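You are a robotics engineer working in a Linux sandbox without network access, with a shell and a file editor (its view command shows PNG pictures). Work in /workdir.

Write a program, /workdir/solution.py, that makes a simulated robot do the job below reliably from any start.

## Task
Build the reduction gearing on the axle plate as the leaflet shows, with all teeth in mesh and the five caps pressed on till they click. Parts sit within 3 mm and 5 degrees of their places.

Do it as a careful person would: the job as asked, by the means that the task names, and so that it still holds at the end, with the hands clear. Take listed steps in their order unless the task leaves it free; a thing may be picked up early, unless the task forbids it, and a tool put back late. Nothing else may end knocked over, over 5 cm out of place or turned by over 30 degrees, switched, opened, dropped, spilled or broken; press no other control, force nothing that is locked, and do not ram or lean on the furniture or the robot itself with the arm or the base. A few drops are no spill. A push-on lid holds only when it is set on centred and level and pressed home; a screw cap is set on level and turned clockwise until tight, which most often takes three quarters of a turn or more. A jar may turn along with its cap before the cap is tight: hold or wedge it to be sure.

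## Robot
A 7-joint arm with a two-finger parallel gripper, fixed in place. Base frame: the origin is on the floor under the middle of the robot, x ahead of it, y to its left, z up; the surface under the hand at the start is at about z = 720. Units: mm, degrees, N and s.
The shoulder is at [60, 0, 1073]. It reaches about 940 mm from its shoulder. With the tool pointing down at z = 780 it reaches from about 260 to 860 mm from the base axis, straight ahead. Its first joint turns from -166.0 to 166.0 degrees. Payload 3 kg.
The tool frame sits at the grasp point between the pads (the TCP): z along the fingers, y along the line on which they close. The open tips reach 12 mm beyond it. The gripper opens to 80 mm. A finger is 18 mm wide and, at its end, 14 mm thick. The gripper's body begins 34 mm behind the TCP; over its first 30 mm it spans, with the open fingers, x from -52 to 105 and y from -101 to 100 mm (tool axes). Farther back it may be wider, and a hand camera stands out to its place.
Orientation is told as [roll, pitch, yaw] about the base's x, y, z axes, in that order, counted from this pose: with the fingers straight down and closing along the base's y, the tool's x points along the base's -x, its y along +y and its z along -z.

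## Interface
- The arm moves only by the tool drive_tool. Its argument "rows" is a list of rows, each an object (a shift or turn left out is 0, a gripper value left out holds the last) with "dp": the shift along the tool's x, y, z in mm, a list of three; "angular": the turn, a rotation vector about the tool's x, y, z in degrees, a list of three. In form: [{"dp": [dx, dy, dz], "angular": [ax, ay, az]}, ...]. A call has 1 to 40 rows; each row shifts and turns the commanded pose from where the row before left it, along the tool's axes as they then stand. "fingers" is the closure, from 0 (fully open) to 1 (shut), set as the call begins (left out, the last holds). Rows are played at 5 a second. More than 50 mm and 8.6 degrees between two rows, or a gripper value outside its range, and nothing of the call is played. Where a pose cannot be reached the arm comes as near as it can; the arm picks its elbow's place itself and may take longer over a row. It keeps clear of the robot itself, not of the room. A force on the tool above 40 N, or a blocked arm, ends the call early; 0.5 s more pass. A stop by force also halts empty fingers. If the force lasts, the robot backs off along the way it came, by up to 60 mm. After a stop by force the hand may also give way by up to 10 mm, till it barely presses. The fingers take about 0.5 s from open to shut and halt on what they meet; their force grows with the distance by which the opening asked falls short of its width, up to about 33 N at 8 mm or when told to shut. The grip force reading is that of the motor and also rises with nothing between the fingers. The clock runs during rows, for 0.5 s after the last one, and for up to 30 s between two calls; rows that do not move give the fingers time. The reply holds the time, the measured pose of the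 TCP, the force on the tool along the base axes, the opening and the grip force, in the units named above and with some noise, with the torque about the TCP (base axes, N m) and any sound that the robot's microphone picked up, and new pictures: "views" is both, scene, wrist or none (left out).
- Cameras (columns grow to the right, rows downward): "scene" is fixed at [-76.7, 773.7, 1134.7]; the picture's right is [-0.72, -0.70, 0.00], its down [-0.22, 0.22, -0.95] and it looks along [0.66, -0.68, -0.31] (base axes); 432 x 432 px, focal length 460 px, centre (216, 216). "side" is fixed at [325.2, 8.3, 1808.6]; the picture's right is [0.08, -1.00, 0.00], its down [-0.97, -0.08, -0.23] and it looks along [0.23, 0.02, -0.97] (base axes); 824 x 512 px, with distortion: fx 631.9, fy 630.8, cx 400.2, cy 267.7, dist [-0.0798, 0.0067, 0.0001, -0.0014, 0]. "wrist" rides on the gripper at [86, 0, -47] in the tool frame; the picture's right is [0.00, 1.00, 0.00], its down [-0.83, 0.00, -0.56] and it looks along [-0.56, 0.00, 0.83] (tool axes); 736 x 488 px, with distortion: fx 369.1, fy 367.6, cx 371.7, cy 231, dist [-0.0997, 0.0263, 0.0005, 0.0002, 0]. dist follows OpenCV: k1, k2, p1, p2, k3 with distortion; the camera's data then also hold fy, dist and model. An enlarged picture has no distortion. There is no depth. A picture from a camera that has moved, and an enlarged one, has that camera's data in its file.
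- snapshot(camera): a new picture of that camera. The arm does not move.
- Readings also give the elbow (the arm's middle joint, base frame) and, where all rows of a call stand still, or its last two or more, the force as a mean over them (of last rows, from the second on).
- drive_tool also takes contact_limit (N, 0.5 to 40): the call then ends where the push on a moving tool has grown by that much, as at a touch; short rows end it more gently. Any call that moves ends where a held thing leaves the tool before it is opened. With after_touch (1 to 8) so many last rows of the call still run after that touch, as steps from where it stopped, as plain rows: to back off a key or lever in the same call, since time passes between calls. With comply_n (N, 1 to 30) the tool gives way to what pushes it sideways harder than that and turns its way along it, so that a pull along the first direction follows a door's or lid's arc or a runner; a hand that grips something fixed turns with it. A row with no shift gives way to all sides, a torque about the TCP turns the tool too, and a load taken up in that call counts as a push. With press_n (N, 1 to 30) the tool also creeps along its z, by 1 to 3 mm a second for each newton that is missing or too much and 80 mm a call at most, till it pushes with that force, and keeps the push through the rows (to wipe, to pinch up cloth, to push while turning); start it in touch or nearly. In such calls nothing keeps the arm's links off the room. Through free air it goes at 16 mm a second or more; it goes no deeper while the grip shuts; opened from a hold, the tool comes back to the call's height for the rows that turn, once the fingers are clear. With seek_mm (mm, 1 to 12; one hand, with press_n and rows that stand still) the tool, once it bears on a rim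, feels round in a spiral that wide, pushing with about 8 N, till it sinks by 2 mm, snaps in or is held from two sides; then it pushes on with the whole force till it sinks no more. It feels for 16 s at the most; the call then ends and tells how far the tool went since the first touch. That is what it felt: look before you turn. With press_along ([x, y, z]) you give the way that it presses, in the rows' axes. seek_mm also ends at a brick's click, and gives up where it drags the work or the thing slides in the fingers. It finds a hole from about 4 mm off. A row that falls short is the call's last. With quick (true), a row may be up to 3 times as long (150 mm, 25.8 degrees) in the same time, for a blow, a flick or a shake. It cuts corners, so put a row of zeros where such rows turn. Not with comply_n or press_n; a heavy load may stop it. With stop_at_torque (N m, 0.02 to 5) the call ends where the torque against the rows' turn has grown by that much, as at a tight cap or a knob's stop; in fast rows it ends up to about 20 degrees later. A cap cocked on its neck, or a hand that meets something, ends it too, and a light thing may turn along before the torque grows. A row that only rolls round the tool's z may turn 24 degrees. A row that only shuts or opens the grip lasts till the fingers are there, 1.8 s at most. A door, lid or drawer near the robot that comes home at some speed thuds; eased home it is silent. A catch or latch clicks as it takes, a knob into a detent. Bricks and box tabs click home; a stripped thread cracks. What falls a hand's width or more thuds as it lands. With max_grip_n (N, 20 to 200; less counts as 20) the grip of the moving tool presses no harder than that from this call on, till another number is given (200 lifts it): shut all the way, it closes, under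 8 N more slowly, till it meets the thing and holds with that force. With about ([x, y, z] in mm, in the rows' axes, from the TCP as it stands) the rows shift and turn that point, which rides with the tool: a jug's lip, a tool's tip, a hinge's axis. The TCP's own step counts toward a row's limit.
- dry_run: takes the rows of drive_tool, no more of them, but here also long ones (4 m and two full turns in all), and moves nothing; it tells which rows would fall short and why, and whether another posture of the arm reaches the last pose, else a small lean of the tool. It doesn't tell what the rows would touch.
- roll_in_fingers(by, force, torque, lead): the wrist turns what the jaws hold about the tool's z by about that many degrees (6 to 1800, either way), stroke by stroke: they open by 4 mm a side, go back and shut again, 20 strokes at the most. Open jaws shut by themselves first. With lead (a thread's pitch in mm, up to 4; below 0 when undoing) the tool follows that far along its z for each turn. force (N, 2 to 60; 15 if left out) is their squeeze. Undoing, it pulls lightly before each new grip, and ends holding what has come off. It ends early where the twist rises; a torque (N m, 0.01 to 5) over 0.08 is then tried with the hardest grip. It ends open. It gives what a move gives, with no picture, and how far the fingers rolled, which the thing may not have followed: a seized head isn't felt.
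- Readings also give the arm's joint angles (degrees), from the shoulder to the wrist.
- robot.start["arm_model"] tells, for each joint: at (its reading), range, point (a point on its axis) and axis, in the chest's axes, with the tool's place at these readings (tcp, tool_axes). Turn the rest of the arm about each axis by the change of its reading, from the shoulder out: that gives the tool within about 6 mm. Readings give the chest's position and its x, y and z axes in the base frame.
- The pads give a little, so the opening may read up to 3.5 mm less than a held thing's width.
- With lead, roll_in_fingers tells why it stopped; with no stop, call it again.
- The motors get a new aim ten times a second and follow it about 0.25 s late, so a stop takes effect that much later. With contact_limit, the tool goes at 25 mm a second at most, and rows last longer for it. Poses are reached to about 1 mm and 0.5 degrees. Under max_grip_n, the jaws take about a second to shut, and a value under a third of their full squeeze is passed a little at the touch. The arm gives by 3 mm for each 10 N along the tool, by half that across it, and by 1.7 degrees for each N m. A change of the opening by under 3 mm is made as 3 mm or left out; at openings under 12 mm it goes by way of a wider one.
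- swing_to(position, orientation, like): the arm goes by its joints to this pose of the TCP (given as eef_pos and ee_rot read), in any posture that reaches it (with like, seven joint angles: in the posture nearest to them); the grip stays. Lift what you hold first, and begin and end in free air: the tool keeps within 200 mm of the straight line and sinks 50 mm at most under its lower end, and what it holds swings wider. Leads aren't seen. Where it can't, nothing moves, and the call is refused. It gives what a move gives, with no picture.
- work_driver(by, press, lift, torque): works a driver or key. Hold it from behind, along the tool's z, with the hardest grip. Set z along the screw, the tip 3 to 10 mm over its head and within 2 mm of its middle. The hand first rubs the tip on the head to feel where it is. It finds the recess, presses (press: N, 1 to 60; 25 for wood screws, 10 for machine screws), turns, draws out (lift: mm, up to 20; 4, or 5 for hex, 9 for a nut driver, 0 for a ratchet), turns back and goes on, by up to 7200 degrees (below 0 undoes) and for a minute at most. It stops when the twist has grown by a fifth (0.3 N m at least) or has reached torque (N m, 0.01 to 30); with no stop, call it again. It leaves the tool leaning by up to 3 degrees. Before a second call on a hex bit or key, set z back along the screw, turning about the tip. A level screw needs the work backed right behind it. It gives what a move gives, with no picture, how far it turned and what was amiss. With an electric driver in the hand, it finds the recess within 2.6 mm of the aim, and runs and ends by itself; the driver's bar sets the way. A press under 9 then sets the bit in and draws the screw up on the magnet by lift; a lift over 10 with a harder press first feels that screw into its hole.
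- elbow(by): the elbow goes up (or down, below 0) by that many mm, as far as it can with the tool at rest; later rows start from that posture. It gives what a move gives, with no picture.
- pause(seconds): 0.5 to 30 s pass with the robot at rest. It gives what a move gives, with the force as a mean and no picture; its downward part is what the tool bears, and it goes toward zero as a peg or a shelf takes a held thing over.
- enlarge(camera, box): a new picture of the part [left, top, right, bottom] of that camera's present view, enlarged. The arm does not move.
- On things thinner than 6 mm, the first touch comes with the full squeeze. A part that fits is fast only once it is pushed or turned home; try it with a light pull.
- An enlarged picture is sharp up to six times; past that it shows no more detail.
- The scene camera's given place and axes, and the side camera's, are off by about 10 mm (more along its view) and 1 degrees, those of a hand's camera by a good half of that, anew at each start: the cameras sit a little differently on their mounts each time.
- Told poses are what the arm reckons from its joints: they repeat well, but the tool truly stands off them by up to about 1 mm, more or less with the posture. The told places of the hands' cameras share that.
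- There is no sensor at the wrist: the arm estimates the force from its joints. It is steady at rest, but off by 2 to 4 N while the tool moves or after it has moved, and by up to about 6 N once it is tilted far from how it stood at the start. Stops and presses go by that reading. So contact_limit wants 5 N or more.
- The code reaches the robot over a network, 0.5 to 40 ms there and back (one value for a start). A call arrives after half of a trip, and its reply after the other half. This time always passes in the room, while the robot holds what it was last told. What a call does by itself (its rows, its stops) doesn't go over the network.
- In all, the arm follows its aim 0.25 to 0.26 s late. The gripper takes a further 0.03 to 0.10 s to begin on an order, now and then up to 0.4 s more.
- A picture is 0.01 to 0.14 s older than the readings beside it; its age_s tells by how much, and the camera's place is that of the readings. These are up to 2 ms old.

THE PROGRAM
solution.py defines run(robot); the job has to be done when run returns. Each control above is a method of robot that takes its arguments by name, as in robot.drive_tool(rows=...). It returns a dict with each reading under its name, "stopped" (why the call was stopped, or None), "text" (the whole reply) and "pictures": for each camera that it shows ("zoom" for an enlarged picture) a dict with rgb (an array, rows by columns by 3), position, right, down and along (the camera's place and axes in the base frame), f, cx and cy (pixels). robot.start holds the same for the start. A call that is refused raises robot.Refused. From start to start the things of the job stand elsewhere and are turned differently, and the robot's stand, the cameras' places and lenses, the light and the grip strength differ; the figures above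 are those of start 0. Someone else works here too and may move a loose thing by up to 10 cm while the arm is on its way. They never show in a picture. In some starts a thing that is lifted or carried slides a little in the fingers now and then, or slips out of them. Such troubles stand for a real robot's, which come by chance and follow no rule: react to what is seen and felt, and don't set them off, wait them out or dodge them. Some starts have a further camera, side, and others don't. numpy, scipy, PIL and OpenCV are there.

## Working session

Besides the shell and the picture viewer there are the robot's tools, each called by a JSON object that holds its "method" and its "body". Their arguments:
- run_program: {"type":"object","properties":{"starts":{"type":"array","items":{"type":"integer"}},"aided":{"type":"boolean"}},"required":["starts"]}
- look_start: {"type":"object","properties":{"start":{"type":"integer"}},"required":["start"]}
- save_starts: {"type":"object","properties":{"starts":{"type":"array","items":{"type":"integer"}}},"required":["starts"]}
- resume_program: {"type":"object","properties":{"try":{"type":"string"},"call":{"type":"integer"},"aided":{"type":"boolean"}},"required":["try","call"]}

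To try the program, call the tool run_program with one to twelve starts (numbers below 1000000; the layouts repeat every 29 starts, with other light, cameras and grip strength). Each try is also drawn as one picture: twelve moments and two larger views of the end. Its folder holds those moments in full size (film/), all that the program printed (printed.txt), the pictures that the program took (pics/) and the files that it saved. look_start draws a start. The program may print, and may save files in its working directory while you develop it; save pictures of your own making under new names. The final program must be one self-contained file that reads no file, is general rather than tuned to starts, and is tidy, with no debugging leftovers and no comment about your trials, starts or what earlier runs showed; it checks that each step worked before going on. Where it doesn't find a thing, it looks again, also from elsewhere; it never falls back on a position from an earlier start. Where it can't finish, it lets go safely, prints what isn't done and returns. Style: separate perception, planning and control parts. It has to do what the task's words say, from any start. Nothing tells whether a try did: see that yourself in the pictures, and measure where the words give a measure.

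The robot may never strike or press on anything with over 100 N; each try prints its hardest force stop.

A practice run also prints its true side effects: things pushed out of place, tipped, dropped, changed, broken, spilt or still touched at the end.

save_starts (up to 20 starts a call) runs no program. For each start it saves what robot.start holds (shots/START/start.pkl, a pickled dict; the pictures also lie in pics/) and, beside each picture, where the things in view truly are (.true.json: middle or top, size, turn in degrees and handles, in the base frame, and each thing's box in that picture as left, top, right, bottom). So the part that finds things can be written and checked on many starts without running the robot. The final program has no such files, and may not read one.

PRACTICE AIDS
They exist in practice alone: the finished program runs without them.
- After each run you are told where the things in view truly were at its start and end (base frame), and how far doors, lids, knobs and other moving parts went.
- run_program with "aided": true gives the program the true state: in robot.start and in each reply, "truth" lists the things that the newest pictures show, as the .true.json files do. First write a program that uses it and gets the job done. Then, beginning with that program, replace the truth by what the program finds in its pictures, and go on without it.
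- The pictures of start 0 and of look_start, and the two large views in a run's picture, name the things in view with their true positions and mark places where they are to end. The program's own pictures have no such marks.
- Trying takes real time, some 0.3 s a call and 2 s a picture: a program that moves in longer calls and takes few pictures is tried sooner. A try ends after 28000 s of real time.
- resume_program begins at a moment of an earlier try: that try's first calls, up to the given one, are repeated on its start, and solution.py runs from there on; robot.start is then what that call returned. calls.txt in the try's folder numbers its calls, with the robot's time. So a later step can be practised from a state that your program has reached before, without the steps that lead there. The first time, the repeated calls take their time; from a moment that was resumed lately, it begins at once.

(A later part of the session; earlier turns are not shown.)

{"method": "run_program", "body": {"starts": [20,49,78,25,26,27,28,44]}}

```text
start 20: the program ran to its end; ended at 1097 s after 661 calls; force stops 0; side effects: none; picture: runs/042_start20/film.png
truly, at the start (base frame, mm): axle plate middle [458.0, 50.0, 756.0], turned -178.0 degrees; short spacer middle [682.0, 121.0, 725.0], turned 124.0 degrees; short spacer middle [631.0, 212.0, 725.0], turned -94.0 degrees; medium spacer middle [581.0, 206.0, 729.0], turned 129.0 degrees; long spacer middle [612.0, 43.0, 733.0], turned 125.0 degrees; extra long spacer middle [422.0, 408.0, 737.0], turned -10.0 degrees; hand crank middle [758.0, 201.0, 749.0], turned 129.0 degrees; red gear middle [545.0, -141.0, 727.0], turned -64.0 degrees; yellow gear middle [623.0, -45.0, 727.0], turned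 -89.0 degrees; green gear middle [701.0, -367.0, 727.0], turned -2.0 degrees; blue gear middle [749.0, -42.0, 727.0], turned -148.0 degrees; axle cap middle [463.0, 142.0, 727.0], turned -114.0 degrees; axle cap middle [534.0, -238.0, 727.0], turned 6.0 degrees; axle cap middle [477.0, -63.0, 727.0], turned 50.0 degrees; axle cap middle [519.0, 143.0, 727.0], turned 20.0 degrees; axle cap middle [662.0, 11.0, 727.0], turned 67.0 degrees
truly, at the end (base frame, mm): axle plate middle [458.0, 50.0, 756.0], turned -178.0 degrees; short spacer middle [480.0, 43.0, 738.0], turned -82.0 degrees; short spacer middle [509.0, 58.0, 738.0], turned -142.0 degrees; medium spacer middle [449.0, 57.0, 742.0], turned -89.0 degrees; long spacer middle [417.0, 40.0, 746.0], turned 100.0 degrees; extra long spacer middle [381.0, 56.0, 750.0], turned -64.0 degrees; hand crank middle [522.0, 59.0, 772.0], turned -178.0 degrees; red gear middle [480.0, 44.0, 750.0], turned -75.0 degrees; yellow gear middle [449.0, 57.0, 758.0], turned -101.0 degrees; green gear middle [416.0, 40.0, 766.0], turned 23.0 degrees; blue gear middle [381.0, 56.0, 774.0], turned -162.0 degrees; axle cap middle [480.0, 44.0, 766.0], turned -175.0 degrees; axle cap middle [416.0, 41.0, 782.0], turned 14.0 degrees; axle cap middle [509.0, 58.0, 790.0], turned 70.0 degrees; axle cap middle [449.0, 57.0, 774.0], turned -20.0 degrees; axle cap middle [381.0, 56.0, 790.0], turned 51.0 degrees

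start 49: the program ran to its end; ended at 1154 s after 673 calls; force stops 0; side effects: none; picture: runs/042_start49/film.png
truly, at the start (base frame, mm): axle plate middle [458.0, 50.0, 756.0], turned -178.0 degrees; short spacer middle [682.0, 121.0, 725.0], turned 124.0 degrees; short spacer middle [631.0, 212.0, 725.0], turned -94.0 degrees; medium spacer middle [581.0, 206.0, 729.0], turned 129.0 degrees; long spacer middle [612.0, 43.0, 733.0], turned 125.0 degrees; extra long spacer middle [422.0, 408.0, 737.0], turned -10.0 degrees; hand crank middle [758.0, 201.0, 749.0], turned 129.0 degrees; red gear middle [545.0, -141.0, 727.0], turned -64.0 degrees; yellow gear middle [623.0, -45.0, 727.0], turned -89.0 degrees; green gear middle [701.0, -367.0, 727.0], turned -2.0 degrees; blue gear middle [749.0, -42.0, 727.0], turned -148.0 degrees; axle cap middle [463.0, 142.0, 727.0], turned -114.0 degrees; axle cap middle [534.0, -238.0, 727.0], turned 6.0 degrees; axle cap middle [477.0, -63.0, 727.0], turned 50.0 degrees; axle cap middle [519.0, 143.0, 727.0], turned 20.0 degrees; axle cap middle [662.0, 11.0, 727.0], turned 67.0 degrees
truly, at the end (base frame, mm): axle plate middle [458.0, 50.0, 756.0], turned -178.0 degrees; short spacer middle [480.0, 44.0, 738.0], turned -83.0 degrees; short spacer middle [510.0, 59.0, 738.0], turned -143.0 degrees; medium spacer middle [448.0, 57.0, 742.0], turned -87.0 degrees; long spacer middle [417.0, 40.0, 746.0], turned 104.0 degrees; extra long spacer middle [381.0, 56.0, 750.0], turned -76.0 degrees; hand crank middle [522.0, 59.0, 772.0], turned -176.0 degrees; red gear middle [480.0, 44.0, 750.0], turned -75.0 degrees; yellow gear middle [448.0, 57.0, 758.0], turned -101.0 degrees; green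 gear middle [416.0, 41.0, 766.0], turned 23.0 degrees; blue gear middle [381.0, 56.0, 774.0], turned -162.0 degrees; axle cap middle [480.0, 44.0, 766.0], turned 179.0 degrees; axle cap middle [416.0, 41.0, 782.0], turned 16.0 degrees; axle cap middle [509.0, 58.0, 790.0], turned 77.0 degrees; axle cap middle [449.0, 57.0, 774.0], turned -25.0 degrees; axle cap middle [381.0, 56.0, 790.0], turned 51.0 degrees

start 78: the program ran to its end; ended at 1351 s after 789 calls; force stops 0; side effects: none; picture: runs/042_start78/film.png
truly, at the start (base frame, mm): axle plate middle [458.0, 50.0, 756.0], turned -178.0 degrees; short spacer middle [682.0, 121.0, 725.0], turned 124.0 degrees; short spacer middle [631.0, 212.0, 725.0], turned -94.0 degrees; medium spacer middle [581.0, 206.0, 729.0], turned 129.0 degrees; long spacer middle [612.0, 43.0, 733.0], turned 125.0 degrees; extra long spacer middle [422.0, 408.0, 737.0], turned -10.0 degrees; hand crank middle [758.0, 201.0, 749.0], turned 129.0 degrees; red gear middle [545.0, -141.0, 727.0], turned -64.0 degrees; yellow gear middle [623.0, -45.0, 727.0], turned -89.0 degrees; green gear middle [701.0, -367.0, 727.0], turned -2.0 degrees; blue gear middle [749.0, -42.0, 727.0], turned -148.0 degrees; axle cap middle [463.0, 142.0, 727.0], turned -114.0 degrees; axle cap middle [534.0, -238.0, 727.0], turned 6.0 degrees; axle cap middle [477.0, -63.0, 727.0], turned 50.0 degrees; axle cap middle [519.0, 143.0, 727.0], turned 20.0 degrees; axle cap middle [662.0, 11.0, 727.0], turned 67.0 degrees
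truly, at the end (base frame, mm): axle plate middle [458.0, 50.0, 756.0], turned -178.0 degrees; short spacer middle [480.0, 44.0, 738.0], turned -80.0 degrees; short spacer middle [509.0, 59.0, 738.0], turned -131.0 degrees; medium spacer middle [449.0, 57.0, 742.0], turned -83.0 degrees; long spacer middle [416.0, 41.0, 746.0], turned 107.0 degrees; extra long spacer middle [381.0, 56.0, 750.0], turned -78.0 degrees; hand crank middle [522.0, 59.0, 772.0], turned -177.0 degrees; red gear middle [481.0, 44.0, 750.0], turned -75.0 degrees; yellow gear middle [449.0, 57.0, 758.0], turned -101.0 degrees; green gear middle [416.0, 40.0, 766.0], turned 23.0 degrees; blue gear middle [381.0, 56.0, 774.0], turned -162.0 degrees; axle cap middle [480.0, 44.0, 766.0], turned -177.0 degrees; axle cap middle [449.0, 57.0, 774.0], turned 12.0 degrees; axle cap middle [509.0, 58.0, 790.0], turned 75.0 degrees; axle cap middle [416.0, 41.0, 782.0], turned -18.0 degrees; axle cap middle [381.0, 56.0, 790.0], turned 50.0 degrees
The axle cap for axle 3: it doesn't show where it was; looking again.

start 25: the program ran to its end; ended at 1526 s after 928 calls; force stops 0; side effects: none; picture: runs/042_start25/film.png
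truly, at the start (base frame, mm): axle plate middle [690.0, 50.0, 756.0], turned -90.0 degrees; short spacer middle [562.0, 162.0, 725.0], turned 95.0 degrees; short spacer middle [576.0, 346.0, 725.0], turned -178.0 degrees; medium spacer middle [822.0, 337.0, 729.0], turned 6.0 degrees; long spacer middle [638.0, 196.0, 733.0], turned 98.0 degrees; extra long spacer middle [790.0, 179.0, 737.0], turned -7.0 degrees; hand crank middle [637.0, 330.0, 730.0], turned 57.0 degrees; red gear middle [821.0, 105.0, 727.0], turned 3.0 degrees; yellow gear middle [545.0, 94.0, 727.0], turned 2.0 degrees; green gear middle [750.0, -267.0, 727.0], turned 58.0 degrees; blue gear middle [721.0, -135.0, 727.0], turned -169.0 degrees; axle cap middle [602.0, -69.0, 727.0], turned -69.0 degrees; axle cap middle [736.0, -202.0, 727.0], turned 174.0 degrees; axle cap middle [796.0, -5.0, 727.0], turned 30.0 degrees; axle cap middle [564.0, -90.0, 727.0], turned -121.0 degrees; axle cap middle [780.0, -114.0, 727.0], turned -146.0 degrees
truly, at the end (base frame, mm): axle plate middle [690.0, 50.0, 756.0], turned -90.0 degrees; short spacer middle [683.0, 102.0, 738.0], turned 156.0 degrees; short spacer middle [697.0, 73.0, 738.0], turned 99.0 degrees; medium spacer middle [682.0, 42.0, 742.0], turned 123.0 degrees; long spacer middle [698.0, 8.0, 746.0], turned 158.0 degrees; extra long spacer middle [682.0, -27.0, 750.0], turned 54.0 degrees; hand crank middle [683.0, 115.0, 772.0], turned -89.0 degrees; red gear middle [697.0, 72.0, 750.0], turned 67.0 degrees; yellow gear middle [682.0, 41.0, 758.0], turned 72.0 degrees; green gear middle [698.0, 8.0, 766.0], turned 129.0 degrees; blue gear middle [682.0, -27.0, 774.0], turned -69.0 degrees; axle cap middle [697.0, 73.0, 766.0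], turned 12.0 degrees; axle cap middle [682.0, 41.0, 774.0], turned -94.0 degrees; axle cap middle [681.0, -27.0, 790.0], turned 96.0 degrees; axle cap middle [683.0, 102.0, 790.0], turned -40.0 degrees; axle cap middle [698.0, 8.0, 782.0], turned -63.0 degrees
The long spacer for axle 4: it doesn't show where it was; looking again.
The hand crank for axle 1: the fingers don't get round it; looking again.

start 26: the program ran to its end; ended at 1339 s after 762 calls; force stops 0; side effects: none; picture: runs/042_start26/film.png
truly, at the start (base frame, mm): axle plate middle [573.0, 82.0, 756.0], turned 61.0 degrees; short spacer middle [823.0, 115.0, 725.0], turned 171.0 degrees; short spacer middle [796.0, 342.0, 725.0], turned -41.0 degrees; medium spacer middle [630.0, 262.0, 729.0], turned 110.0 degrees; long spacer middle [590.0, 347.0, 733.0], turned -121.0 degrees; extra long spacer middle [743.0, 518.0, 737.0], turned -116.0 degrees; hand crank middle [821.0, 259.0, 749.0], turned 72.0 degrees; red gear middle [734.0, 120.0, 727.0], turned 101.0 degrees; yellow gear middle [705.0, -100.0, 727.0], turned -43.0 degrees; green gear middle [556.0, -92.0, 727.0], turned 14.0 degrees; blue gear middle [791.0, -164.0, 727.0], turned 5.0 degrees; axle cap middle [799.0, -233.0, 727.0], turned 18.0 degrees; axle cap middle [833.0, 178.0, 727.0], turned 99.0 degrees; axle cap middle [622.0, -76.0, 727.0], turned -73.0 degrees; axle cap middle [731.0, -351.0, 727.0], turned 127.0 degrees; axle cap middle [645.0, -200.0, 727.0], turned -103.0 degrees
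truly, at the end (base frame, mm): axle plate middle [573.0, 81.0, 756.0], turned 61.0 degrees; short spacer middle [554.0, 32.0, 738.0], turned -153.0 degrees; short spacer middle [557.0, 65.0, 738.0], turned 141.0 degrees; medium spacer middle [584.0, 85.0, 742.0], turned 130.0 degrees; long spacer middle [586.0, 122.0, 746.0], turned -111.0 degrees; extra long spacer middle [617.0, 145.0, 750.0], turned -40.0 degrees; hand crank middle [548.0, 21.0, 772.0], turned 61.0 degrees; red gear middle [556.0, 65.0, 750.0], turned 129.0 degrees; yellow gear middle [584.0, 85.0, 758.0], turned 11.0 degrees; green gear middle [586.0, 122.0, 766.0], turned 71.0 degrees; blue gear middle [617.0, 144.0, 774.0], turned 42.0 degrees; axle cap middle [586.0, 122.0, 782.0], turned 81.0 degrees; axle cap middle [617.0, 145.0, 790.0], turned 138.0 degrees; axle cap middle [554.0, 32.0, 790.0], turned -25.0 degrees; axle cap middle [584.0, 85.0, 774.0], turned -166.0 degrees; axle cap middle [556.0, 65.0, 766.0], turned -41.0 degrees

start 27: the program ran to its end; ended at 1236 s after 760 calls; force stops 0; side effects: none; picture: runs/042_start27/film.png
truly, at the start (base frame, mm): axle plate middle [593.0, 156.0, 756.0], turned -83.0 degrees; short spacer middle [711.0, 464.0, 725.0], turned 16.0 degrees; short spacer middle [738.0, 378.0, 725.0], turned -88.0 degrees; medium spacer middle [723.0, 289.0, 729.0], turned 72.0 degrees; long spacer middle [404.0, 207.0, 733.0], turned 162.0 degrees; extra long spacer middle [726.0, 246.0, 737.0], turned 17.0 degrees; hand crank middle [458.0, 107.0, 749.0], turned 126.0 degrees; red gear middle [552.0, -63.0, 727.0], turned -11.0 degrees; yellow gear middle [416.0, -29.0, 727.0], turned 79.0 degrees; green gear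 middle [715.0, 102.0, 727.0], turned 174.0 degrees; blue gear middle [681.0, -23.0, 727.0], turned 132.0 degrees; axle cap middle [729.0, 155.0, 727.0], turned -8.0 degrees; axle cap middle [599.0, -145.0, 727.0], turned -3.0 degrees; axle cap middle [698.0, 195.0, 727.0], turned 84.0 degrees; axle cap middle [640.0, -89.0, 727.0], turned -18.0 degrees; axle cap middle [578.0, -240.0, 727.0], turned -165.0 degrees
truly, at the end (base frame, mm): axle plate middle [593.0, 156.0, 756.0], turned -83.0 degrees; short spacer middle [598.0, 179.0, 738.0], turned -100.0 degrees; short spacer middle [581.0, 207.0, 738.0], turned -32.0 degrees; medium spacer middle [587.0, 147.0, 742.0], turned 117.0 degrees; long spacer middle [606.0, 116.0, 746.0], turned -152.0 degrees; extra long spacer middle [594.0, 79.0, 750.0], turned 74.0 degrees; hand crank middle [579.0, 220.0, 772.0], turned -85.0 degrees; red gear middle [597.0, 179.0, 750.0], turned 74.0 degrees; yellow gear middle [586.0, 147.0, 758.0], turned 177.0 degrees; green gear middle [606.0, 115.0, 766.0], turned -124.0 degrees; blue gear middle [594.0, 79.0, 774.0], turned -164.0 degrees; axle cap middle [594.0, 79.0, 790.0], turned 59.0 degrees; axle cap middle [580.0, 207.0, 790.0], turned 90.0 degrees; axle cap middle [606.0, 116.0, 782.0], turned 148.0 degrees; axle cap middle [587.0, 147.0, 774.0], turned 70.0 degrees; axle cap middle [597.0, 179.0, 766.0], turned -58.0 degrees

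start 28: the program ran to its end; ended at 1554 s after 958 calls; force stops 0; side effects: none; picture: runs/042_start28/film.png
truly, at the start (base frame, mm): axle plate middle [648.0, 168.0, 756.0], turned -93.0 degrees; short spacer middle [570.0, 376.0, 725.0], turned -88.0 degrees; short spacer middle [747.0, 256.0, 725.0], turned -159.0 degrees; medium spacer middle [513.0, 343.0, 729.0], turned -134.0 degrees; long spacer middle [752.0, 437.0, 733.0], turned -16.0 degrees; extra long spacer middle [777.0, 210.0, 737.0], turned -98.0 degrees; hand crank middle [475.0, 117.0, 749.0], turned -74.0 degrees; red gear middle [596.0, 5.0, 727.0], turned 15.0 degrees; yellow gear middle [788.0, 29.0, 727.0], turned -126.0 degrees; green gear middle [600.0, -193.0, 727.0], turned 141.0 degrees; blue gear middle [888.0, -182.0, 727.0], turned 121.0 degrees; axle cap middle [505.0, -58.0, 727.0], turned 119.0 degrees; axle cap middle [778.0, -215.0, 727.0], turned -163.0 degrees; axle cap middle [777.0, -65.0, 727.0], turned 12.0 degrees; axle cap middle [805.0, 140.0, 727.0], turned -180.0 degrees; axle cap middle [739.0, 91.0, 727.0], turned 107.0 degrees
truly, at the end (base frame, mm): axle plate middle [648.0, 168.0, 756.0], turned -93.0 degrees; short spacer middle [643.0, 221.0, 738.0], turned -54.0 degrees; short spacer middle [656.0, 191.0, 738.0], turned 78.0 degrees; medium spacer middle [640.0, 160.0, 742.0], turned -117.0 degrees; long spacer middle [654.0, 126.0, 746.0], turned 87.0 degrees; extra long spacer middle [635.0, 92.0, 750.0], turned -53.0 degrees; hand crank middle [644.0, 233.0, 772.0], turned -93.0 degrees; red gear middle [656.0, 191.0, 750.0], turned 64.0 degrees; yellow gear middle [640.0, 160.0, 758.0], turned -45.0 degrees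; green gear middle [654.0, 126.0, 766.0], turned -132.0 degrees; blue gear middle [636.0, 92.0, 774.0], turned -77.0 degrees; axle cap middle [644.0, 221.0, 790.0], turned -167.0 degrees; axle cap middle [640.0, 160.0, 774.0], turned -59.0 degrees; axle cap middle [656.0, 191.0, 766.0], turned 84.0 degrees; axle cap middle [653.0, 126.0, 782.0], turned -62.0 degrees; axle cap middle [635.0, 92.0, 790.0], turned -171.0 degrees
The axle cap for axle 2: it doesn't show where it was; looking again.
The axle cap for axle 3: the axle cap is no longer between the fingers; looking again.

start 44: the program ran to its end; ended at 1190 s after 668 calls; force stops 0; side effects: none; picture: runs/042_start44/film.png
truly, at the start (base frame, mm): axle plate middle [442.0, 11.0, 756.0], turned 101.0 degrees; short spacer middle [555.0, 34.0, 725.0], turned 23.0 degrees; short spacer middle [588.0, 350.0, 731.0], turned -105.0 degrees; medium spacer middle [587.0, 146.0, 729.0], turned 171.0 degrees; long spacer middle [578.0, -34.0, 733.0], turned -87.0 degrees; extra long spacer middle [455.0, 273.0, 737.0], turned 42.0 degrees; hand crank middle [748.0, 347.0, 749.0], turned -140.0 degrees; red gear middle [662.0, -287.0, 727.0], turned 125.0 degrees; yellow gear middle [728.0, 105.0, 727.0], turned -173.0 degrees; green gear middle [687.0, -369.0, 727.0], turned 159.0 degrees; blue gear middle [509.0, -283.0, 727.0], turned -171.0 degrees; axle cap middle [637.0, 105.0, 727.0], turned -168.0 degrees; axle cap middle [737.0, -152.0, 727.0], turned -62.0 degrees; axle cap middle [648.0, 43.0, 727.0], turned -107.0 degrees; axle cap middle [740.0, -111.0, 727.0], turned -151.0 degrees; axle cap middle [625.0, -130.0, 727.0], turned -104.0 degrees
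truly, at the end (base frame, mm): axle plate middle [442.0, 11.0, 756.0], turned 101.0 degrees; short spacer middle [459.0, -38.0, 738.0], turned 103.0 degrees; short spacer middle [440.0, -12.0, 738.0], turned 1.0 degrees; medium spacer middle [449.0, 21.0, 742.0], turned -118.0 degrees; long spacer middle [427.0, 51.0, 746.0], turned -13.0 degrees; extra long spacer middle [435.0, 88.0, 750.0], turned 79.0 degrees; hand crank middle [461.0, -51.0, 772.0], turned 100.0 degrees; red gear middle [440.0, -12.0, 750.0], turned -120.0 degrees; yellow gear middle [448.0, 21.0, 758.0], turned -87.0 degrees; green gear middle [427.0, 51.0, 766.0], turned -89.0 degrees; blue gear middle [436.0, 88.0, 774.0], turned -62.0 degrees; axle cap middle [440.0, -12.0, 766.0], turned -101.0 degrees; axle cap middle [436.0, 88.0, 790.0], turned 35.0 degrees; axle cap middle [448.0, 22.0, 774.0], turned -29.0 degrees; axle cap middle [427.0, 51.0, 782.0], turned -79.0 degrees; axle cap middle [459.0, -38.0, 790.0], turned -12.0 degrees
```

{"method": "run_program", "body": {"starts": [1002,1003,1004,1005,1007,1008,1010,1011,1012,1014]}}

```text
start 1002: the program ran to its end; ended at 1219 s after 707 calls; force stops 0; side effects: none; picture: runs/043_start1002/film.png
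truly, at the start (base frame, mm): axle plate middle [490.0, 161.0, 756.0], turned 175.0 degrees; short spacer middle [697.0, 341.0, 725.0], turned -175.0 degrees; short spacer middle [748.0, 457.0, 725.0], turned 129.0 degrees; medium spacer middle [670.0, 175.0, 729.0], turned 14.0 degrees; long spacer middle [557.0, 337.0, 739.0], turned 9.0 degrees; extra long spacer middle [674.0, 92.0, 737.0], turned 98.0 degrees; hand crank middle [474.0, 296.0, 749.0], turned -6.0 degrees; red gear middle [490.0, -47.0, 727.0], turned -123.0 degrees; yellow gear middle [740.0, 165.0, 727.0], turned 164.0 degrees; green gear middle [422.0, -241.0, 727.0], turned 155.0 degrees; blue gear middle [589.0, -24.0, 727.0], turned -66.0 degrees; axle cap middle [443.0, 38.0, 727.0], turned -147.0 degrees; axle cap middle [766.0, 102.0, 727.0], turned 47.0 degrees; axle cap middle [640.0, 136.0, 727.0], turned -169.0 degrees; axle cap middle [586.0, -225.0, 727.0], turned -7.0 degrees; axle cap middle [776.0, -210.0, 727.0], turned 107.0 degrees
truly, at the end (base frame, mm): axle plate middle [490.0, 161.0, 756.0], turned 175.0 degrees; short spacer middle [543.0, 163.0, 738.0], turned 130.0 degrees; short spacer middle [513.0, 152.0, 738.0], turned -17.0 degrees; medium spacer middle [483.0, 169.0, 742.0], turned 154.0 degrees; long spacer middle [448.0, 157.0, 746.0], turned -50.0 degrees; extra long spacer middle [415.0, 177.0, 750.0], turned 63.0 degrees; hand crank middle [555.0, 162.0, 772.0], turned 174.0 degrees; red gear middle [512.0, 152.0, 750.0], turned -136.0 degrees; yellow gear middle [482.0, 169.0, 758.0], turned 134.0 degrees; green gear middle [448.0, 157.0, 766.0], turned 165.0 degrees; blue gear middle [415.0, 177.0, 774.0], turned -85.0 degrees; axle cap middle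 [543.0, 163.0, 790.0], turned -180.0 degrees; axle cap middle [448.0, 157.0, 782.0], turned 18.0 degrees; axle cap middle [482.0, 170.0, 774.0], turned 155.0 degrees; axle cap middle [512.0, 152.0, 766.0], turned -5.0 degrees; axle cap middle [415.0, 177.0, 791.0], turned 97.0 degrees

start 1003: the program ran to its end; ended at 3096 s after 1604 calls; force stops 0; side effects: none; picture: runs/043_start1003/film.png
truly, at the start (base frame, mm): axle plate middle [485.0, 319.0, 756.0], turned 1.0 degrees; short spacer middle [500.0, 155.0, 725.0], turned 78.0 degrees; short spacer middle [548.0, 678.0, 725.0], turned -138.0 degrees; medium spacer middle [661.0, 252.0, 729.0], turned -141.0 degrees; long spacer middle [666.0, 400.0, 733.0], turned 26.0 degrees; extra long spacer middle [758.0, 407.0, 737.0], turned -115.0 degrees; hand crank middle [519.0, 511.0, 755.0], turned -90.0 degrees; red gear middle [585.0, -146.0, 727.0], turned -25.0 degrees; yellow gear middle [734.0, 55.0, 727.0], turned 167.0 degrees; green gear middle [625.0, 173.0, 727.0], turned -180.0 degrees; blue gear middle [634.0, 23.0, 727.0], turned -44.0 degrees; axle cap middle [559.0, -33.0, 727.0], turned 112.0 degrees; axle cap middle [677.0, 117.0, 727.0], turned -50.0 degrees; axle cap middle [616.0, 223.0, 727.0], turned 98.0 degrees; axle cap middle [504.0, -102.0, 727.0], turned 41.0 degrees; axle cap middle [797.0, -132.0, 727.0], turned 175.0 degrees
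truly, at the end (base frame, mm): axle plate middle [486.0, 319.0, 756.0], turned 1.0 degrees; short spacer middle [434.0, 311.0, 738.0], turned 43.0 degrees; short spacer middle [463.0, 325.0, 738.0], turned -101.0 degrees; medium spacer middle [494.0, 311.0, 742.0], turned 175.0 degrees; long spacer middle [527.0, 327.0, 746.0], turned -44.0 degrees; extra long spacer middle [562.0, 311.0, 750.0], turned -171.0 degrees; hand crank middle [421.0, 310.0, 772.0], turned 1.0 degrees; red gear middle [463.0, 325.0, 750.0], turned 158.0 degrees; yellow gear middle [495.0, 311.0, 758.0], turned 130.0 degrees; green gear middle [527.0, 327.0, 766.0], turned 131.0 degrees; blue gear middle [563.0, 311.0, 774.0], turned -74.0 degrees; axle cap middle [463.0, 325.0, 766.0], turned -84.0 degrees; axle cap middle [527.0, 327.0, 782.0], turned -76.0 degrees; axle cap middle [494.0, 311.0, 774.0], turned 33.0 degrees; axle cap middle [434.0, 311.0, 790.0], turned 38.0 degrees; axle cap middle [562.0, 311.0, 790.0], turned 163.0 degrees
The short spacer for axle 2: none is seen; looking again.
The long spacer for axle 4: it has shifted in the fingers; looking again.

start 1004: the program ran to its end; ended at 1245 s after 713 calls; force stops 0; side effects: none; picture: runs/043_start1004/film.png
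truly, at the start (base frame, mm): axle plate middle [634.0, 117.0, 756.0], turned 163.0 degrees; short spacer middle [413.0, 297.0, 725.0], turned -138.0 degrees; short spacer middle [645.0, 488.0, 725.0], turned -1.0 degrees; medium spacer middle [518.0, 421.0, 729.0], turned -104.0 degrees; long spacer middle [505.0, 286.0, 733.0], turned 25.0 degrees; extra long spacer middle [733.0, 228.0, 737.0], turned -146.0 degrees; hand crank middle [700.0, 485.0, 749.0], turned 15.0 degrees; red gear middle [530.0, -14.0, 727.0], turned -175.0 degrees; yellow gear middle [400.0, 167.0, 727.0], turned -102.0 degrees; green gear middle [802.0, -197.0, 727.0], turned -168.0 degrees; blue gear middle [443.0, -90.0, 727.0], turned -3.0 degrees; axle cap middle [517.0, -305.0, 727.0], turned 121.0 degrees; axle cap middle [656.0, -45.0, 727.0], turned 77.0 degrees; axle cap middle [563.0, -253.0, 727.0], turned -112.0 degrees; axle cap middle [448.0, 24.0, 727.0], turned -158.0 degrees; axle cap middle [690.0, -88.0, 727.0], turned 59.0 degrees
truly, at the end (base frame, mm): axle plate middle [634.0, 117.0, 756.0], turned 163.0 degrees; short spacer middle [686.0, 109.0, 738.0], turned 141.0 degrees; short spacer middle [654.0, 104.0, 738.0], turned 21.0 degrees; medium spacer middle [628.0, 128.0, 742.0], turned 9.0 degrees; long spacer middle [592.0, 122.0, 746.0], turned -39.0 degrees; extra long spacer middle [563.0, 148.0, 750.0], turned 157.0 degrees; hand crank middle [698.0, 105.0, 772.0], turned 163.0 degrees; red gear middle [654.0, 104.0, 750.0], turned 158.0 degrees; yellow gear middle [628.0, 127.0, 758.0], turned -142.0 degrees; green gear middle [592.0, 122.0, 766.0], turned -179.0 degrees; blue gear middle [563.0, 147.0, 774.0], turned -27.0 degrees; axle cap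 middle [654.0, 104.0, 766.0], turned 113.0 degrees; axle cap middle [592.0, 122.0, 782.0], turned 46.0 degrees; axle cap middle [628.0, 127.0, 774.0], turned -120.0 degrees; axle cap middle [686.0, 109.0, 790.0], turned 163.0 degrees; axle cap middle [563.0, 147.0, 790.0], turned 34.0 degrees

start 1005: the program ran to its end; ended at 1231 s after 714 calls; force stops 0; side effects: none; picture: runs/043_start1005/film.png
truly, at the start (base frame, mm): axle plate middle [623.0, -7.0, 756.0], turned -84.0 degrees; short spacer middle [467.0, 96.0, 725.0], turned -103.0 degrees; short spacer middle [474.0, -18.0, 725.0], turned 52.0 degrees; medium spacer middle [847.0, 295.0, 729.0], turned -124.0 degrees; long spacer middle [797.0, 28.0, 733.0], turned -43.0 degrees; extra long spacer middle [598.0, 175.0, 737.0], turned -155.0 degrees; hand crank middle [784.0, 160.0, 749.0], turned 112.0 degrees; red gear middle [740.0, 29.0, 727.0], turned -180.0 degrees; yellow gear middle [779.0, -58.0, 727.0], turned -16.0 degrees; green gear middle [407.0, -184.0, 727.0], turned 150.0 degrees; blue gear middle [717.0, -362.0, 727.0], turned -151.0 degrees; axle cap middle [501.0, -267.0, 727.0], turned 163.0 degrees; axle cap middle [872.0, -247.0, 727.0], turned -8.0 degrees; axle cap middle [714.0, -172.0, 727.0], turned -177.0 degrees; axle cap middle [637.0, -245.0, 727.0], turned -175.0 degrees; axle cap middle [625.0, -371.0, 727.0], turned 99.0 degrees
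truly, at the end (base frame, mm): axle plate middle [623.0, -7.0, 756.0], turned -85.0 degrees; short spacer middle [628.0, 16.0, 738.0], turned 152.0 degrees; short spacer middle [611.0, 44.0, 738.0], turned 117.0 degrees; medium spacer middle [616.0, -17.0, 742.0], turned -144.0 degrees; long spacer middle [634.0, -48.0, 746.0], turned 27.0 degrees; extra long spacer middle [622.0, -85.0, 750.0], turned -108.0 degrees; hand crank middle [610.0, 57.0, 772.0], turned -85.0 degrees; red gear middle [628.0, 16.0, 750.0], turned -108.0 degrees; yellow gear middle [616.0, -17.0, 758.0], turned 45.0 degrees; green gear middle [635.0, -48.0, 766.0], turned -105.0 degrees; blue gear middle [621.0, -85.0, 774.0], turned -36.0 degrees; axle cap middle [611.0, 44.0, 790.0], turned -88.0 degrees; axle cap middle [622.0, -84.0, 790.0], turned 112.0 degrees; axle cap middle [635.0, -48.0, 782.0], turned -85.0 degrees; axle cap middle [628.0, 16.0, 766.0], turned -72.0 degrees; axle cap middle [616.0, -17.0, 774.0], turned -157.0 degrees

start 1007: the program ran to its end; ended at 1289 s after 734 calls; force stops 0; side effects: none; picture: runs/043_start1007/film.png
truly, at the start (base frame, mm): axle plate middle [630.0, 180.0, 756.0], turned -177.0 degrees; short spacer middle [658.0, 267.0, 729.0], turned -153.0 degrees; short spacer middle [584.0, 578.0, 725.0], turned -135.0 degrees; medium spacer middle [806.0, 233.0, 729.0], turned -118.0 degrees; long spacer middle [819.0, 184.0, 733.0], turned -49.0 degrees; extra long spacer middle [827.0, 295.0, 737.0], turned 62.0 degrees; hand crank middle [578.0, 435.0, 749.0], turned 172.0 degrees; red gear middle [568.0, -74.0, 727.0], turned -176.0 degrees; yellow gear middle [413.0, 136.0, 727.0], turned -164.0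 degrees; green gear middle [828.0, -134.0, 727.0], turned -154.0 degrees; blue gear middle [729.0, -2.0, 727.0], turned -129.0 degrees; axle cap middle [589.0, 86.0, 727.0], turned 24.0 degrees; axle cap middle [754.0, -148.0, 727.0], turned 52.0 degrees; axle cap middle [517.0, -200.0, 727.0], turned 166.0 degrees; axle cap middle [740.0, -220.0, 727.0], turned -157.0 degrees; axle cap middle [625.0, -103.0, 727.0], turned -50.0 degrees
truly, at the end (base frame, mm): axle plate middle [630.0, 180.0, 756.0], turned -177.0 degrees; short spacer middle [681.0, 190.0, 738.0], turned 24.0 degrees; short spacer middle [652.0, 175.0, 738.0], turned -10.0 degrees; medium spacer middle [621.0, 188.0, 742.0], turned 43.0 degrees; long spacer middle [589.0, 171.0, 746.0], turned -65.0 degrees; extra long spacer middle [553.0, 186.0, 750.0], turned 114.0 degrees; hand crank middle [694.0, 191.0, 772.0], turned -176.0 degrees; red gear middle [653.0, 175.0, 750.0], turned 160.0 degrees; yellow gear middle [620.0, 188.0, 758.0], turned 165.0 degrees; green gear middle [589.0, 171.0, 766.0], turned -168.0 degrees; blue gear middle [553.0, 186.0, 774.0], turned -128.0 degrees; axle cap middle [653.0, 175.0, 766.0], turned -35.0 degrees; axle cap middle [588.0, 171.0, 782.0], turned 50.0 degrees; axle cap middle [681.0, 190.0, 790.0], turned 169.0 degrees; axle cap middle [553.0, 185.0, 790.0], turned -157.0 degrees; axle cap middle [621.0, 188.0, 774.0], turned -60.0 degrees

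start 1008: the program ran to its end; ended at 1448 s after 830 calls; force stops 0; side effects: none; picture: runs/043_start1008/film.png
truly, at the start (base frame, mm): axle plate middle [547.0, 54.0, 756.0], turned 99.0 degrees; short spacer middle [668.0, 212.0, 725.0], turned -88.0 degrees; short spacer middle [780.0, 127.0, 725.0], turned -139.0 degrees; medium spacer middle [665.0, 27.0, 729.0], turned -154.0 degrees; long spacer middle [722.0, 177.0, 733.0], turned -72.0 degrees; extra long spacer middle [784.0, 209.0, 737.0], turned 173.0 degrees; hand crank middle [678.0, 334.0, 755.0], turned 21.0 degrees; red gear middle [750.0, -376.0, 727.0], turned -74.0 degrees; yellow gear middle [689.0, -242.0, 727.0], turned -12.0 degrees; green gear middle [707.0, -167.0, 727.0], turned 96.0 degrees; blue gear middle [842.0, -26.0, 727.0], turned -112.0 degrees; axle cap middle [791.0, -131.0, 727.0], turned 154.0 degrees; axle cap middle [633.0, -178.0, 727.0], turned -59.0 degrees; axle cap middle [834.0, 177.0, 727.0], turned -43.0 degrees; axle cap middle [864.0, -253.0, 727.0], turned -87.0 degrees; axle cap middle [837.0, -116.0, 727.0], turned 162.0 degrees
truly, at the end (base frame, mm): axle plate middle [547.0, 54.0, 756.0], turned 99.0 degrees; short spacer middle [562.0, 4.0, 738.0], turned -30.0 degrees; short spacer middle [544.0, 31.0, 738.0], turned -38.0 degrees; medium spacer middle [554.0, 64.0, 742.0], turned -92.0 degrees; long spacer middle [533.0, 94.0, 746.0], turned -12.0 degrees; extra long spacer middle [544.0, 132.0, 750.0], turned -129.0 degrees; hand crank middle [564.0, -8.0, 772.0], turned 99.0 degrees; red gear middle [544.0, 31.0, 750.0], turned 22.0 degrees; yellow gear middle [554.0, 64.0, 758.0], turned 77.0 degrees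; green gear middle [533.0, 94.0, 766.0], turned -160.0 degrees; blue gear middle [544.0, 132.0, 774.0], turned 23.0 degrees; axle cap middle [544.0, 31.0, 766.0], turned -127.0 degrees; axle cap middle [562.0, 4.0, 790.0], turned 40.0 degrees; axle cap middle [533.0, 95.0, 782.0], turned -2.0 degrees; axle cap middle [544.0, 132.0, 790.0], turned 92.0 degrees; axle cap middle [554.0, 64.0, 774.0], turned -108.0 degrees
The blue gear for axle 5: the blue gear is no longer between the fingers; looking again.

start 1010: the program ran to its end; ended at 1577 s after 931 calls; force stops 0; side effects: none; picture: runs/043_start1010/film.png
truly, at the start (base frame, mm): axle plate middle [634.0, 93.0, 756.0], turned -92.0 degrees; short spacer middle [751.0, -50.0, 725.0], turned 4.0 degrees; short spacer middle [766.0, 239.0, 725.0], turned 56.0 degrees; medium spacer middle [560.0, 236.0, 729.0], turned 23.0 degrees; long spacer middle [535.0, 442.0, 733.0], turned 76.0 degrees; extra long spacer middle [785.0, 344.0, 737.0], turned 15.0 degrees; hand crank middle [650.0, 488.0, 730.0], turned -176.0 degrees; red gear middle [778.0, -171.0, 727.0], turned 58.0 degrees; yellow gear middle [634.0, -266.0, 727.0], turned 38.0 degrees; green gear middle [579.0, -133.0, 727.0], turned 161.0 degrees; blue gear middle [487.0, 79.0, 727.0], turned -75.0 degrees; axle cap middle [799.0, 195.0, 727.0], turned 50.0 degrees; axle cap middle [789.0, -61.0, 727.0], turned -35.0 degrees; axle cap middle [802.0, 120.0, 727.0], turned 61.0 degrees; axle cap middle [750.0, 57.0, 727.0], turned 99.0 degrees; axle cap middle [792.0, -109.0, 727.0], turned 91.0 degrees
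truly, at the end (base frame, mm): axle plate middle [613.0, 19.0, 756.0], turned -92.0 degrees; short spacer middle [608.0, 72.0, 738.0], turned 76.0 degrees; short spacer middle [621.0, 42.0, 738.0], turned -39.0 degrees; medium spacer middle [606.0, 10.0, 742.0], turned -93.0 degrees; long spacer middle [620.0, -23.0, 746.0], turned 113.0 degrees; extra long spacer middle [603.0, -57.0, 750.0], turned 45.0 degrees; hand crank middle [609.0, 84.0, 772.0], turned -93.0 degrees; red gear middle [621.0, 42.0, 750.0], turned 138.0 degrees; yellow gear middle [605.0, 11.0, 758.0], turned 129.0 degrees; green gear middle [620.0, -23.0, 766.0], turned -140.0 degrees; blue gear middle [602.0, -58.0, 774.0], turned -15.0 degrees; axle cap middle [602.0, -57.0, 790.0], turned 120.0 degrees; axle cap middle [621.0, 41.0, 766.0], turned 34.0 degrees; axle cap middle [620.0, -23.0, 782.0], turned 138.0 degrees; axle cap middle [608.0, 71.0, 790.0], turned 158.0 degrees; axle cap middle [605.0, 11.0, 774.0], turned 170.0 degrees
The short spacer for axle 1: the axle plate doesn't show clearly; looking again.
The hand crank for axle 1: it has shifted in the fingers; looking again.

start 1011: the program ran to its end; ended at 1305 s after 797 calls; force stops 1, the hardest at 43 N; side effects: none; picture: runs/043_start1011/film.png
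truly, at the start (base frame, mm): axle plate middle [690.0, 50.0, 756.0], turned -90.0 degrees; short spacer middle [562.0, 162.0, 725.0], turned 95.0 degrees; short spacer middle [576.0, 346.0, 725.0], turned -178.0 degrees; medium spacer middle [822.0, 337.0, 729.0], turned 6.0 degrees; long spacer middle [638.0, 196.0, 733.0], turned 98.0 degrees; extra long spacer middle [790.0, 179.0, 737.0], turned -7.0 degrees; hand crank middle [637.0, 330.0, 730.0], turned 57.0 degrees; red gear middle [821.0, 105.0, 727.0], turned 3.0 degrees; yellow gear middle [545.0, 94.0, 727.0], turned 2.0 degrees; green gear middle [750.0, -267.0, 727.0], turned 58.0 degrees; blue gear middle [721.0, -135.0, 727.0], turned -169.0 degrees; axle cap middle [602.0, -69.0, 727.0], turned -69.0 degrees; axle cap middle [736.0, -202.0, 727.0], turned 174.0 degrees; axle cap middle [796.0, -5.0, 727.0], turned 30.0 degrees; axle cap middle [564.0, -90.0, 727.0], turned -121.0 degrees; axle cap middle [780.0, -114.0, 727.0], turned -146.0 degrees
truly, at the end (base frame, mm): axle plate middle [690.0, 50.0, 756.0], turned -90.0 degrees; short spacer middle [683.0, 102.0, 738.0], turned 148.0 degrees; short spacer middle [697.0, 73.0, 738.0], turned 78.0 degrees; medium spacer middle [683.0, 41.0, 742.0], turned 113.0 degrees; long spacer middle [698.0, 8.0, 746.0], turned 140.0 degrees; extra long spacer middle [681.0, -27.0, 750.0], turned 47.0 degrees; hand crank middle [683.0, 115.0, 772.0], turned -90.0 degrees; red gear middle [697.0, 73.0, 750.0], turned 67.0 degrees; yellow gear middle [682.0, 42.0, 758.0], turned 72.0 degrees; green gear middle [698.0, 8.0, 766.0], turned 129.0 degrees; blue gear middle [681.0, -27.0, 774.0], turned -68.0 degrees; axle cap middle [697.0, 73.0, 766.0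], turned 12.0 degrees; axle cap middle [682.0, 41.0, 774.0], turned -95.0 degrees; axle cap middle [681.0, -27.0, 790.0], turned 78.0 degrees; axle cap middle [683.0, 102.0, 790.0], turned -39.0 degrees; axle cap middle [698.0, 8.0, 782.0], turned -71.0 degrees
The medium spacer for axle 3: the hand was stopped on its way; looking again.
The medium spacer for axle 3: the medium spacer is no longer between the fingers; looking again.

start 1012: the program ran to its end; ended at 1483 s after 839 calls; force stops 0; side effects: none; picture: runs/043_start1012/film.png
truly, at the start (base frame, mm): axle plate middle [573.0, 82.0, 756.0], turned 61.0 degrees; short spacer middle [823.0, 115.0, 725.0], turned 171.0 degrees; short spacer middle [796.0, 342.0, 725.0], turned -41.0 degrees; medium spacer middle [630.0, 262.0, 729.0], turned 110.0 degrees; long spacer middle [590.0, 347.0, 733.0], turned -121.0 degrees; extra long spacer middle [743.0, 518.0, 737.0], turned -116.0 degrees; hand crank middle [821.0, 259.0, 749.0], turned 72.0 degrees; red gear middle [734.0, 120.0, 727.0], turned 101.0 degrees; yellow gear middle [705.0, -100.0, 727.0], turned -43.0 degrees; green gear middle [556.0, -92.0, 727.0], turned 14.0 degrees; blue gear middle [791.0, -164.0, 727.0], turned 5.0 degrees; axle cap middle [799.0, -233.0, 727.0], turned 18.0 degrees; axle cap middle [833.0, 178.0, 727.0], turned 99.0 degrees; axle cap middle [622.0, -76.0, 727.0], turned -73.0 degrees; axle cap middle [731.0, -351.0, 727.0], turned 127.0 degrees; axle cap middle [645.0, -200.0, 727.0], turned -103.0 degrees
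truly, at the end (base frame, mm): axle plate middle [520.0, 150.0, 756.0], turned 65.0 degrees; short spacer middle [505.0, 100.0, 738.0], turned -156.0 degrees; short spacer middle [505.0, 132.0, 738.0], turned 123.0 degrees; medium spacer middle [531.0, 155.0, 742.0], turned 177.0 degrees; long spacer middle [531.0, 191.0, 746.0], turned -111.0 degrees; extra long spacer middle [560.0, 216.0, 750.0], turned -29.0 degrees; hand crank middle [499.0, 88.0, 772.0], turned 65.0 degrees; red gear middle [504.0, 132.0, 750.0], turned 132.0 degrees; yellow gear middle [531.0, 154.0, 758.0], turned 14.0 degrees; green gear middle [531.0, 191.0, 766.0], turned 76.0 degrees; blue gear middle [560.0, 216.0, 774.0], turned 44.0 degrees; axle cap middle [531.0, 191.0, 782.0], turned 78.0 degrees; axle cap middle [560.0, 216.0, 790.0], turned 140.0 degrees; axle cap middle [504.0, 100.0, 790.0], turned -16.0 degrees; axle cap middle [531.0, 154.0, 774.0], turned -159.0 degrees; axle cap middle [504.0, 132.0, 766.0], turned -34.0 degrees
The short spacer for axle 1: the axle plate doesn't show clearly; looking again.

start 1014: the program ran to its end; ended at 1306 s after 797 calls; force stops 0; side effects: none; picture: runs/043_start1014/film.png
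truly, at the start (base frame, mm): axle plate middle [648.0, 168.0, 756.0], turned -93.0 degrees; short spacer middle [570.0, 375.0, 725.0], turned -88.0 degrees; short spacer middle [748.0, 256.0, 725.0], turned -159.0 degrees; medium spacer middle [513.0, 343.0, 729.0], turned -134.0 degrees; long spacer middle [752.0, 437.0, 733.0], turned -16.0 degrees; extra long spacer middle [777.0, 210.0, 737.0], turned -98.0 degrees; hand crank middle [475.0, 117.0, 749.0], turned -74.0 degrees; red gear middle [596.0, 5.0, 727.0], turned 15.0 degrees; yellow gear middle [788.0, 28.0, 727.0], turned -126.0 degrees; green gear middle [600.0, -193.0, 727.0], turned 141.0 degrees; blue gear middle [888.0, -183.0, 727.0], turned 121.0 degrees; axle cap middle [505.0, -58.0, 727.0], turned 119.0 degrees; axle cap middle [778.0, -215.0, 727.0], turned -163.0 degrees; axle cap middle [777.0, -65.0, 727.0], turned 12.0 degrees; axle cap middle [805.0, 139.0, 727.0], turned -180.0 degrees; axle cap middle [739.0, 91.0, 727.0], turned 107.0 degrees
truly, at the end (base frame, mm): axle plate middle [664.0, 143.0, 756.0], turned -94.0 degrees; short spacer middle [660.0, 195.0, 738.0], turned -62.0 degrees; short spacer middle [672.0, 165.0, 738.0], turned 80.0 degrees; medium spacer middle [655.0, 134.0, 742.0], turned -118.0 degrees; long spacer middle [669.0, 100.0, 746.0], turned 91.0 degrees; extra long spacer middle [650.0, 67.0, 750.0], turned -48.0 degrees; hand crank middle [661.0, 208.0, 772.0], turned -93.0 degrees; red gear middle [672.0, 164.0, 750.0], turned 63.0 degrees; yellow gear middle [656.0, 135.0, 758.0], turned -46.0 degrees; green gear middle [669.0, 101.0, 766.0], turned -133.0 degrees; blue gear middle [650.0, 67.0, 774.0], turned -78.0 degrees; axle cap middle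 [661.0, 195.0, 790.0], turned -164.0 degrees; axle cap middle [669.0, 100.0, 782.0], turned -83.0 degrees; axle cap middle [656.0, 134.0, 774.0], turned 86.0 degrees; axle cap middle [650.0, 67.0, 790.0], turned -120.0 degrees; axle cap middle [672.0, 165.0, 766.0], turned 30.0 degrees
The short spacer for axle 1: the axle plate doesn't show clearly; looking again.
```

```bash
cd /workdir && cp solution.py dev/final_b.py; cat dev/fin.py; ls runs/043_start1012/pics | head -5; ls runs/043_start1012/pics | wc -l; f=$(ls runs/043_start1012/pics/*zoom*.json | head -1); cat $f
```

```text
"""views from the pictures of a run of the final build"""
import sys,json; sys.path.insert(0,'/workdir/dev')
from lg import *
class Fin:
    def __init__(s,run):
        s.fs=sorted(glob.glob('/workdir/runs/%s/pics/*.png'%run),key=lambda f:int(os.path.basename(f).split('_')[0]))
        s.fs=[f for f in s.fs if 'wrist' in f or 'zoom' in f]; s.fs=[f for f in s.fs if int(os.path.basename(f).split('_')[0])>1]
        s.nom=Lens.told_pose(dict(position=[86,0,-47],right=[0,1,0],down=[-.83,0,-.56],along=[-.56,0,.83]))
        p=s.pic(0); s.lens=Lens(p,Lens.told_pose(p)@inverse(s.nom))
        V=s.views(range(12)); s.lens.learn_white(V[4:]); w=World(); w.plate=find_plate(V,w); w.board=find_board(V); B=find_blobs(V,w)
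        CV=s.views(range(12,20)); b=min((b for b in B if b.tint!='black' and len(b.points)>150),key=lambda b:np.linalg.norm(CV[0].project(b.middle)-CV[0].size/2))
        assert calibrate(CV,Blob(b.tint,np.r_[b.middle[:2],727][None]),w)
        s.surveys=[i for i in range(len(s.fs)) if 'wrist' in s.fs[i] and (i==0 or 'zoom' in s.fs[i-1])]
    def pic(s,i):
        p=json.load(open(s.fs[i][:-3]+'json')); p['rgb']=cv2.imread(s.fs[i])[...,::-1]; return p
    def view(s,i,w=80):
        p=s.pic(i); return View(p,Lens.told_pose(p)@inverse(s.nom),w,s.lens,'zoom' in s.fs[i])
    def views(s,idx): return [s.view(i) for i in idx]
000_scene.json
000_scene.png
000_side.json
000_side.png
000_wrist.json
316
{"position": [706.4, 228.8, 892.0], "right": [0.9846, 0.1749, 0.0008], "down": [0.1443, -0.8145, 0.5619], "along": [0.0989, -0.5531, -0.8271], "f": 817.0, "cx": 368.4, "cy": 242.1, "age_s": 0.037}
```

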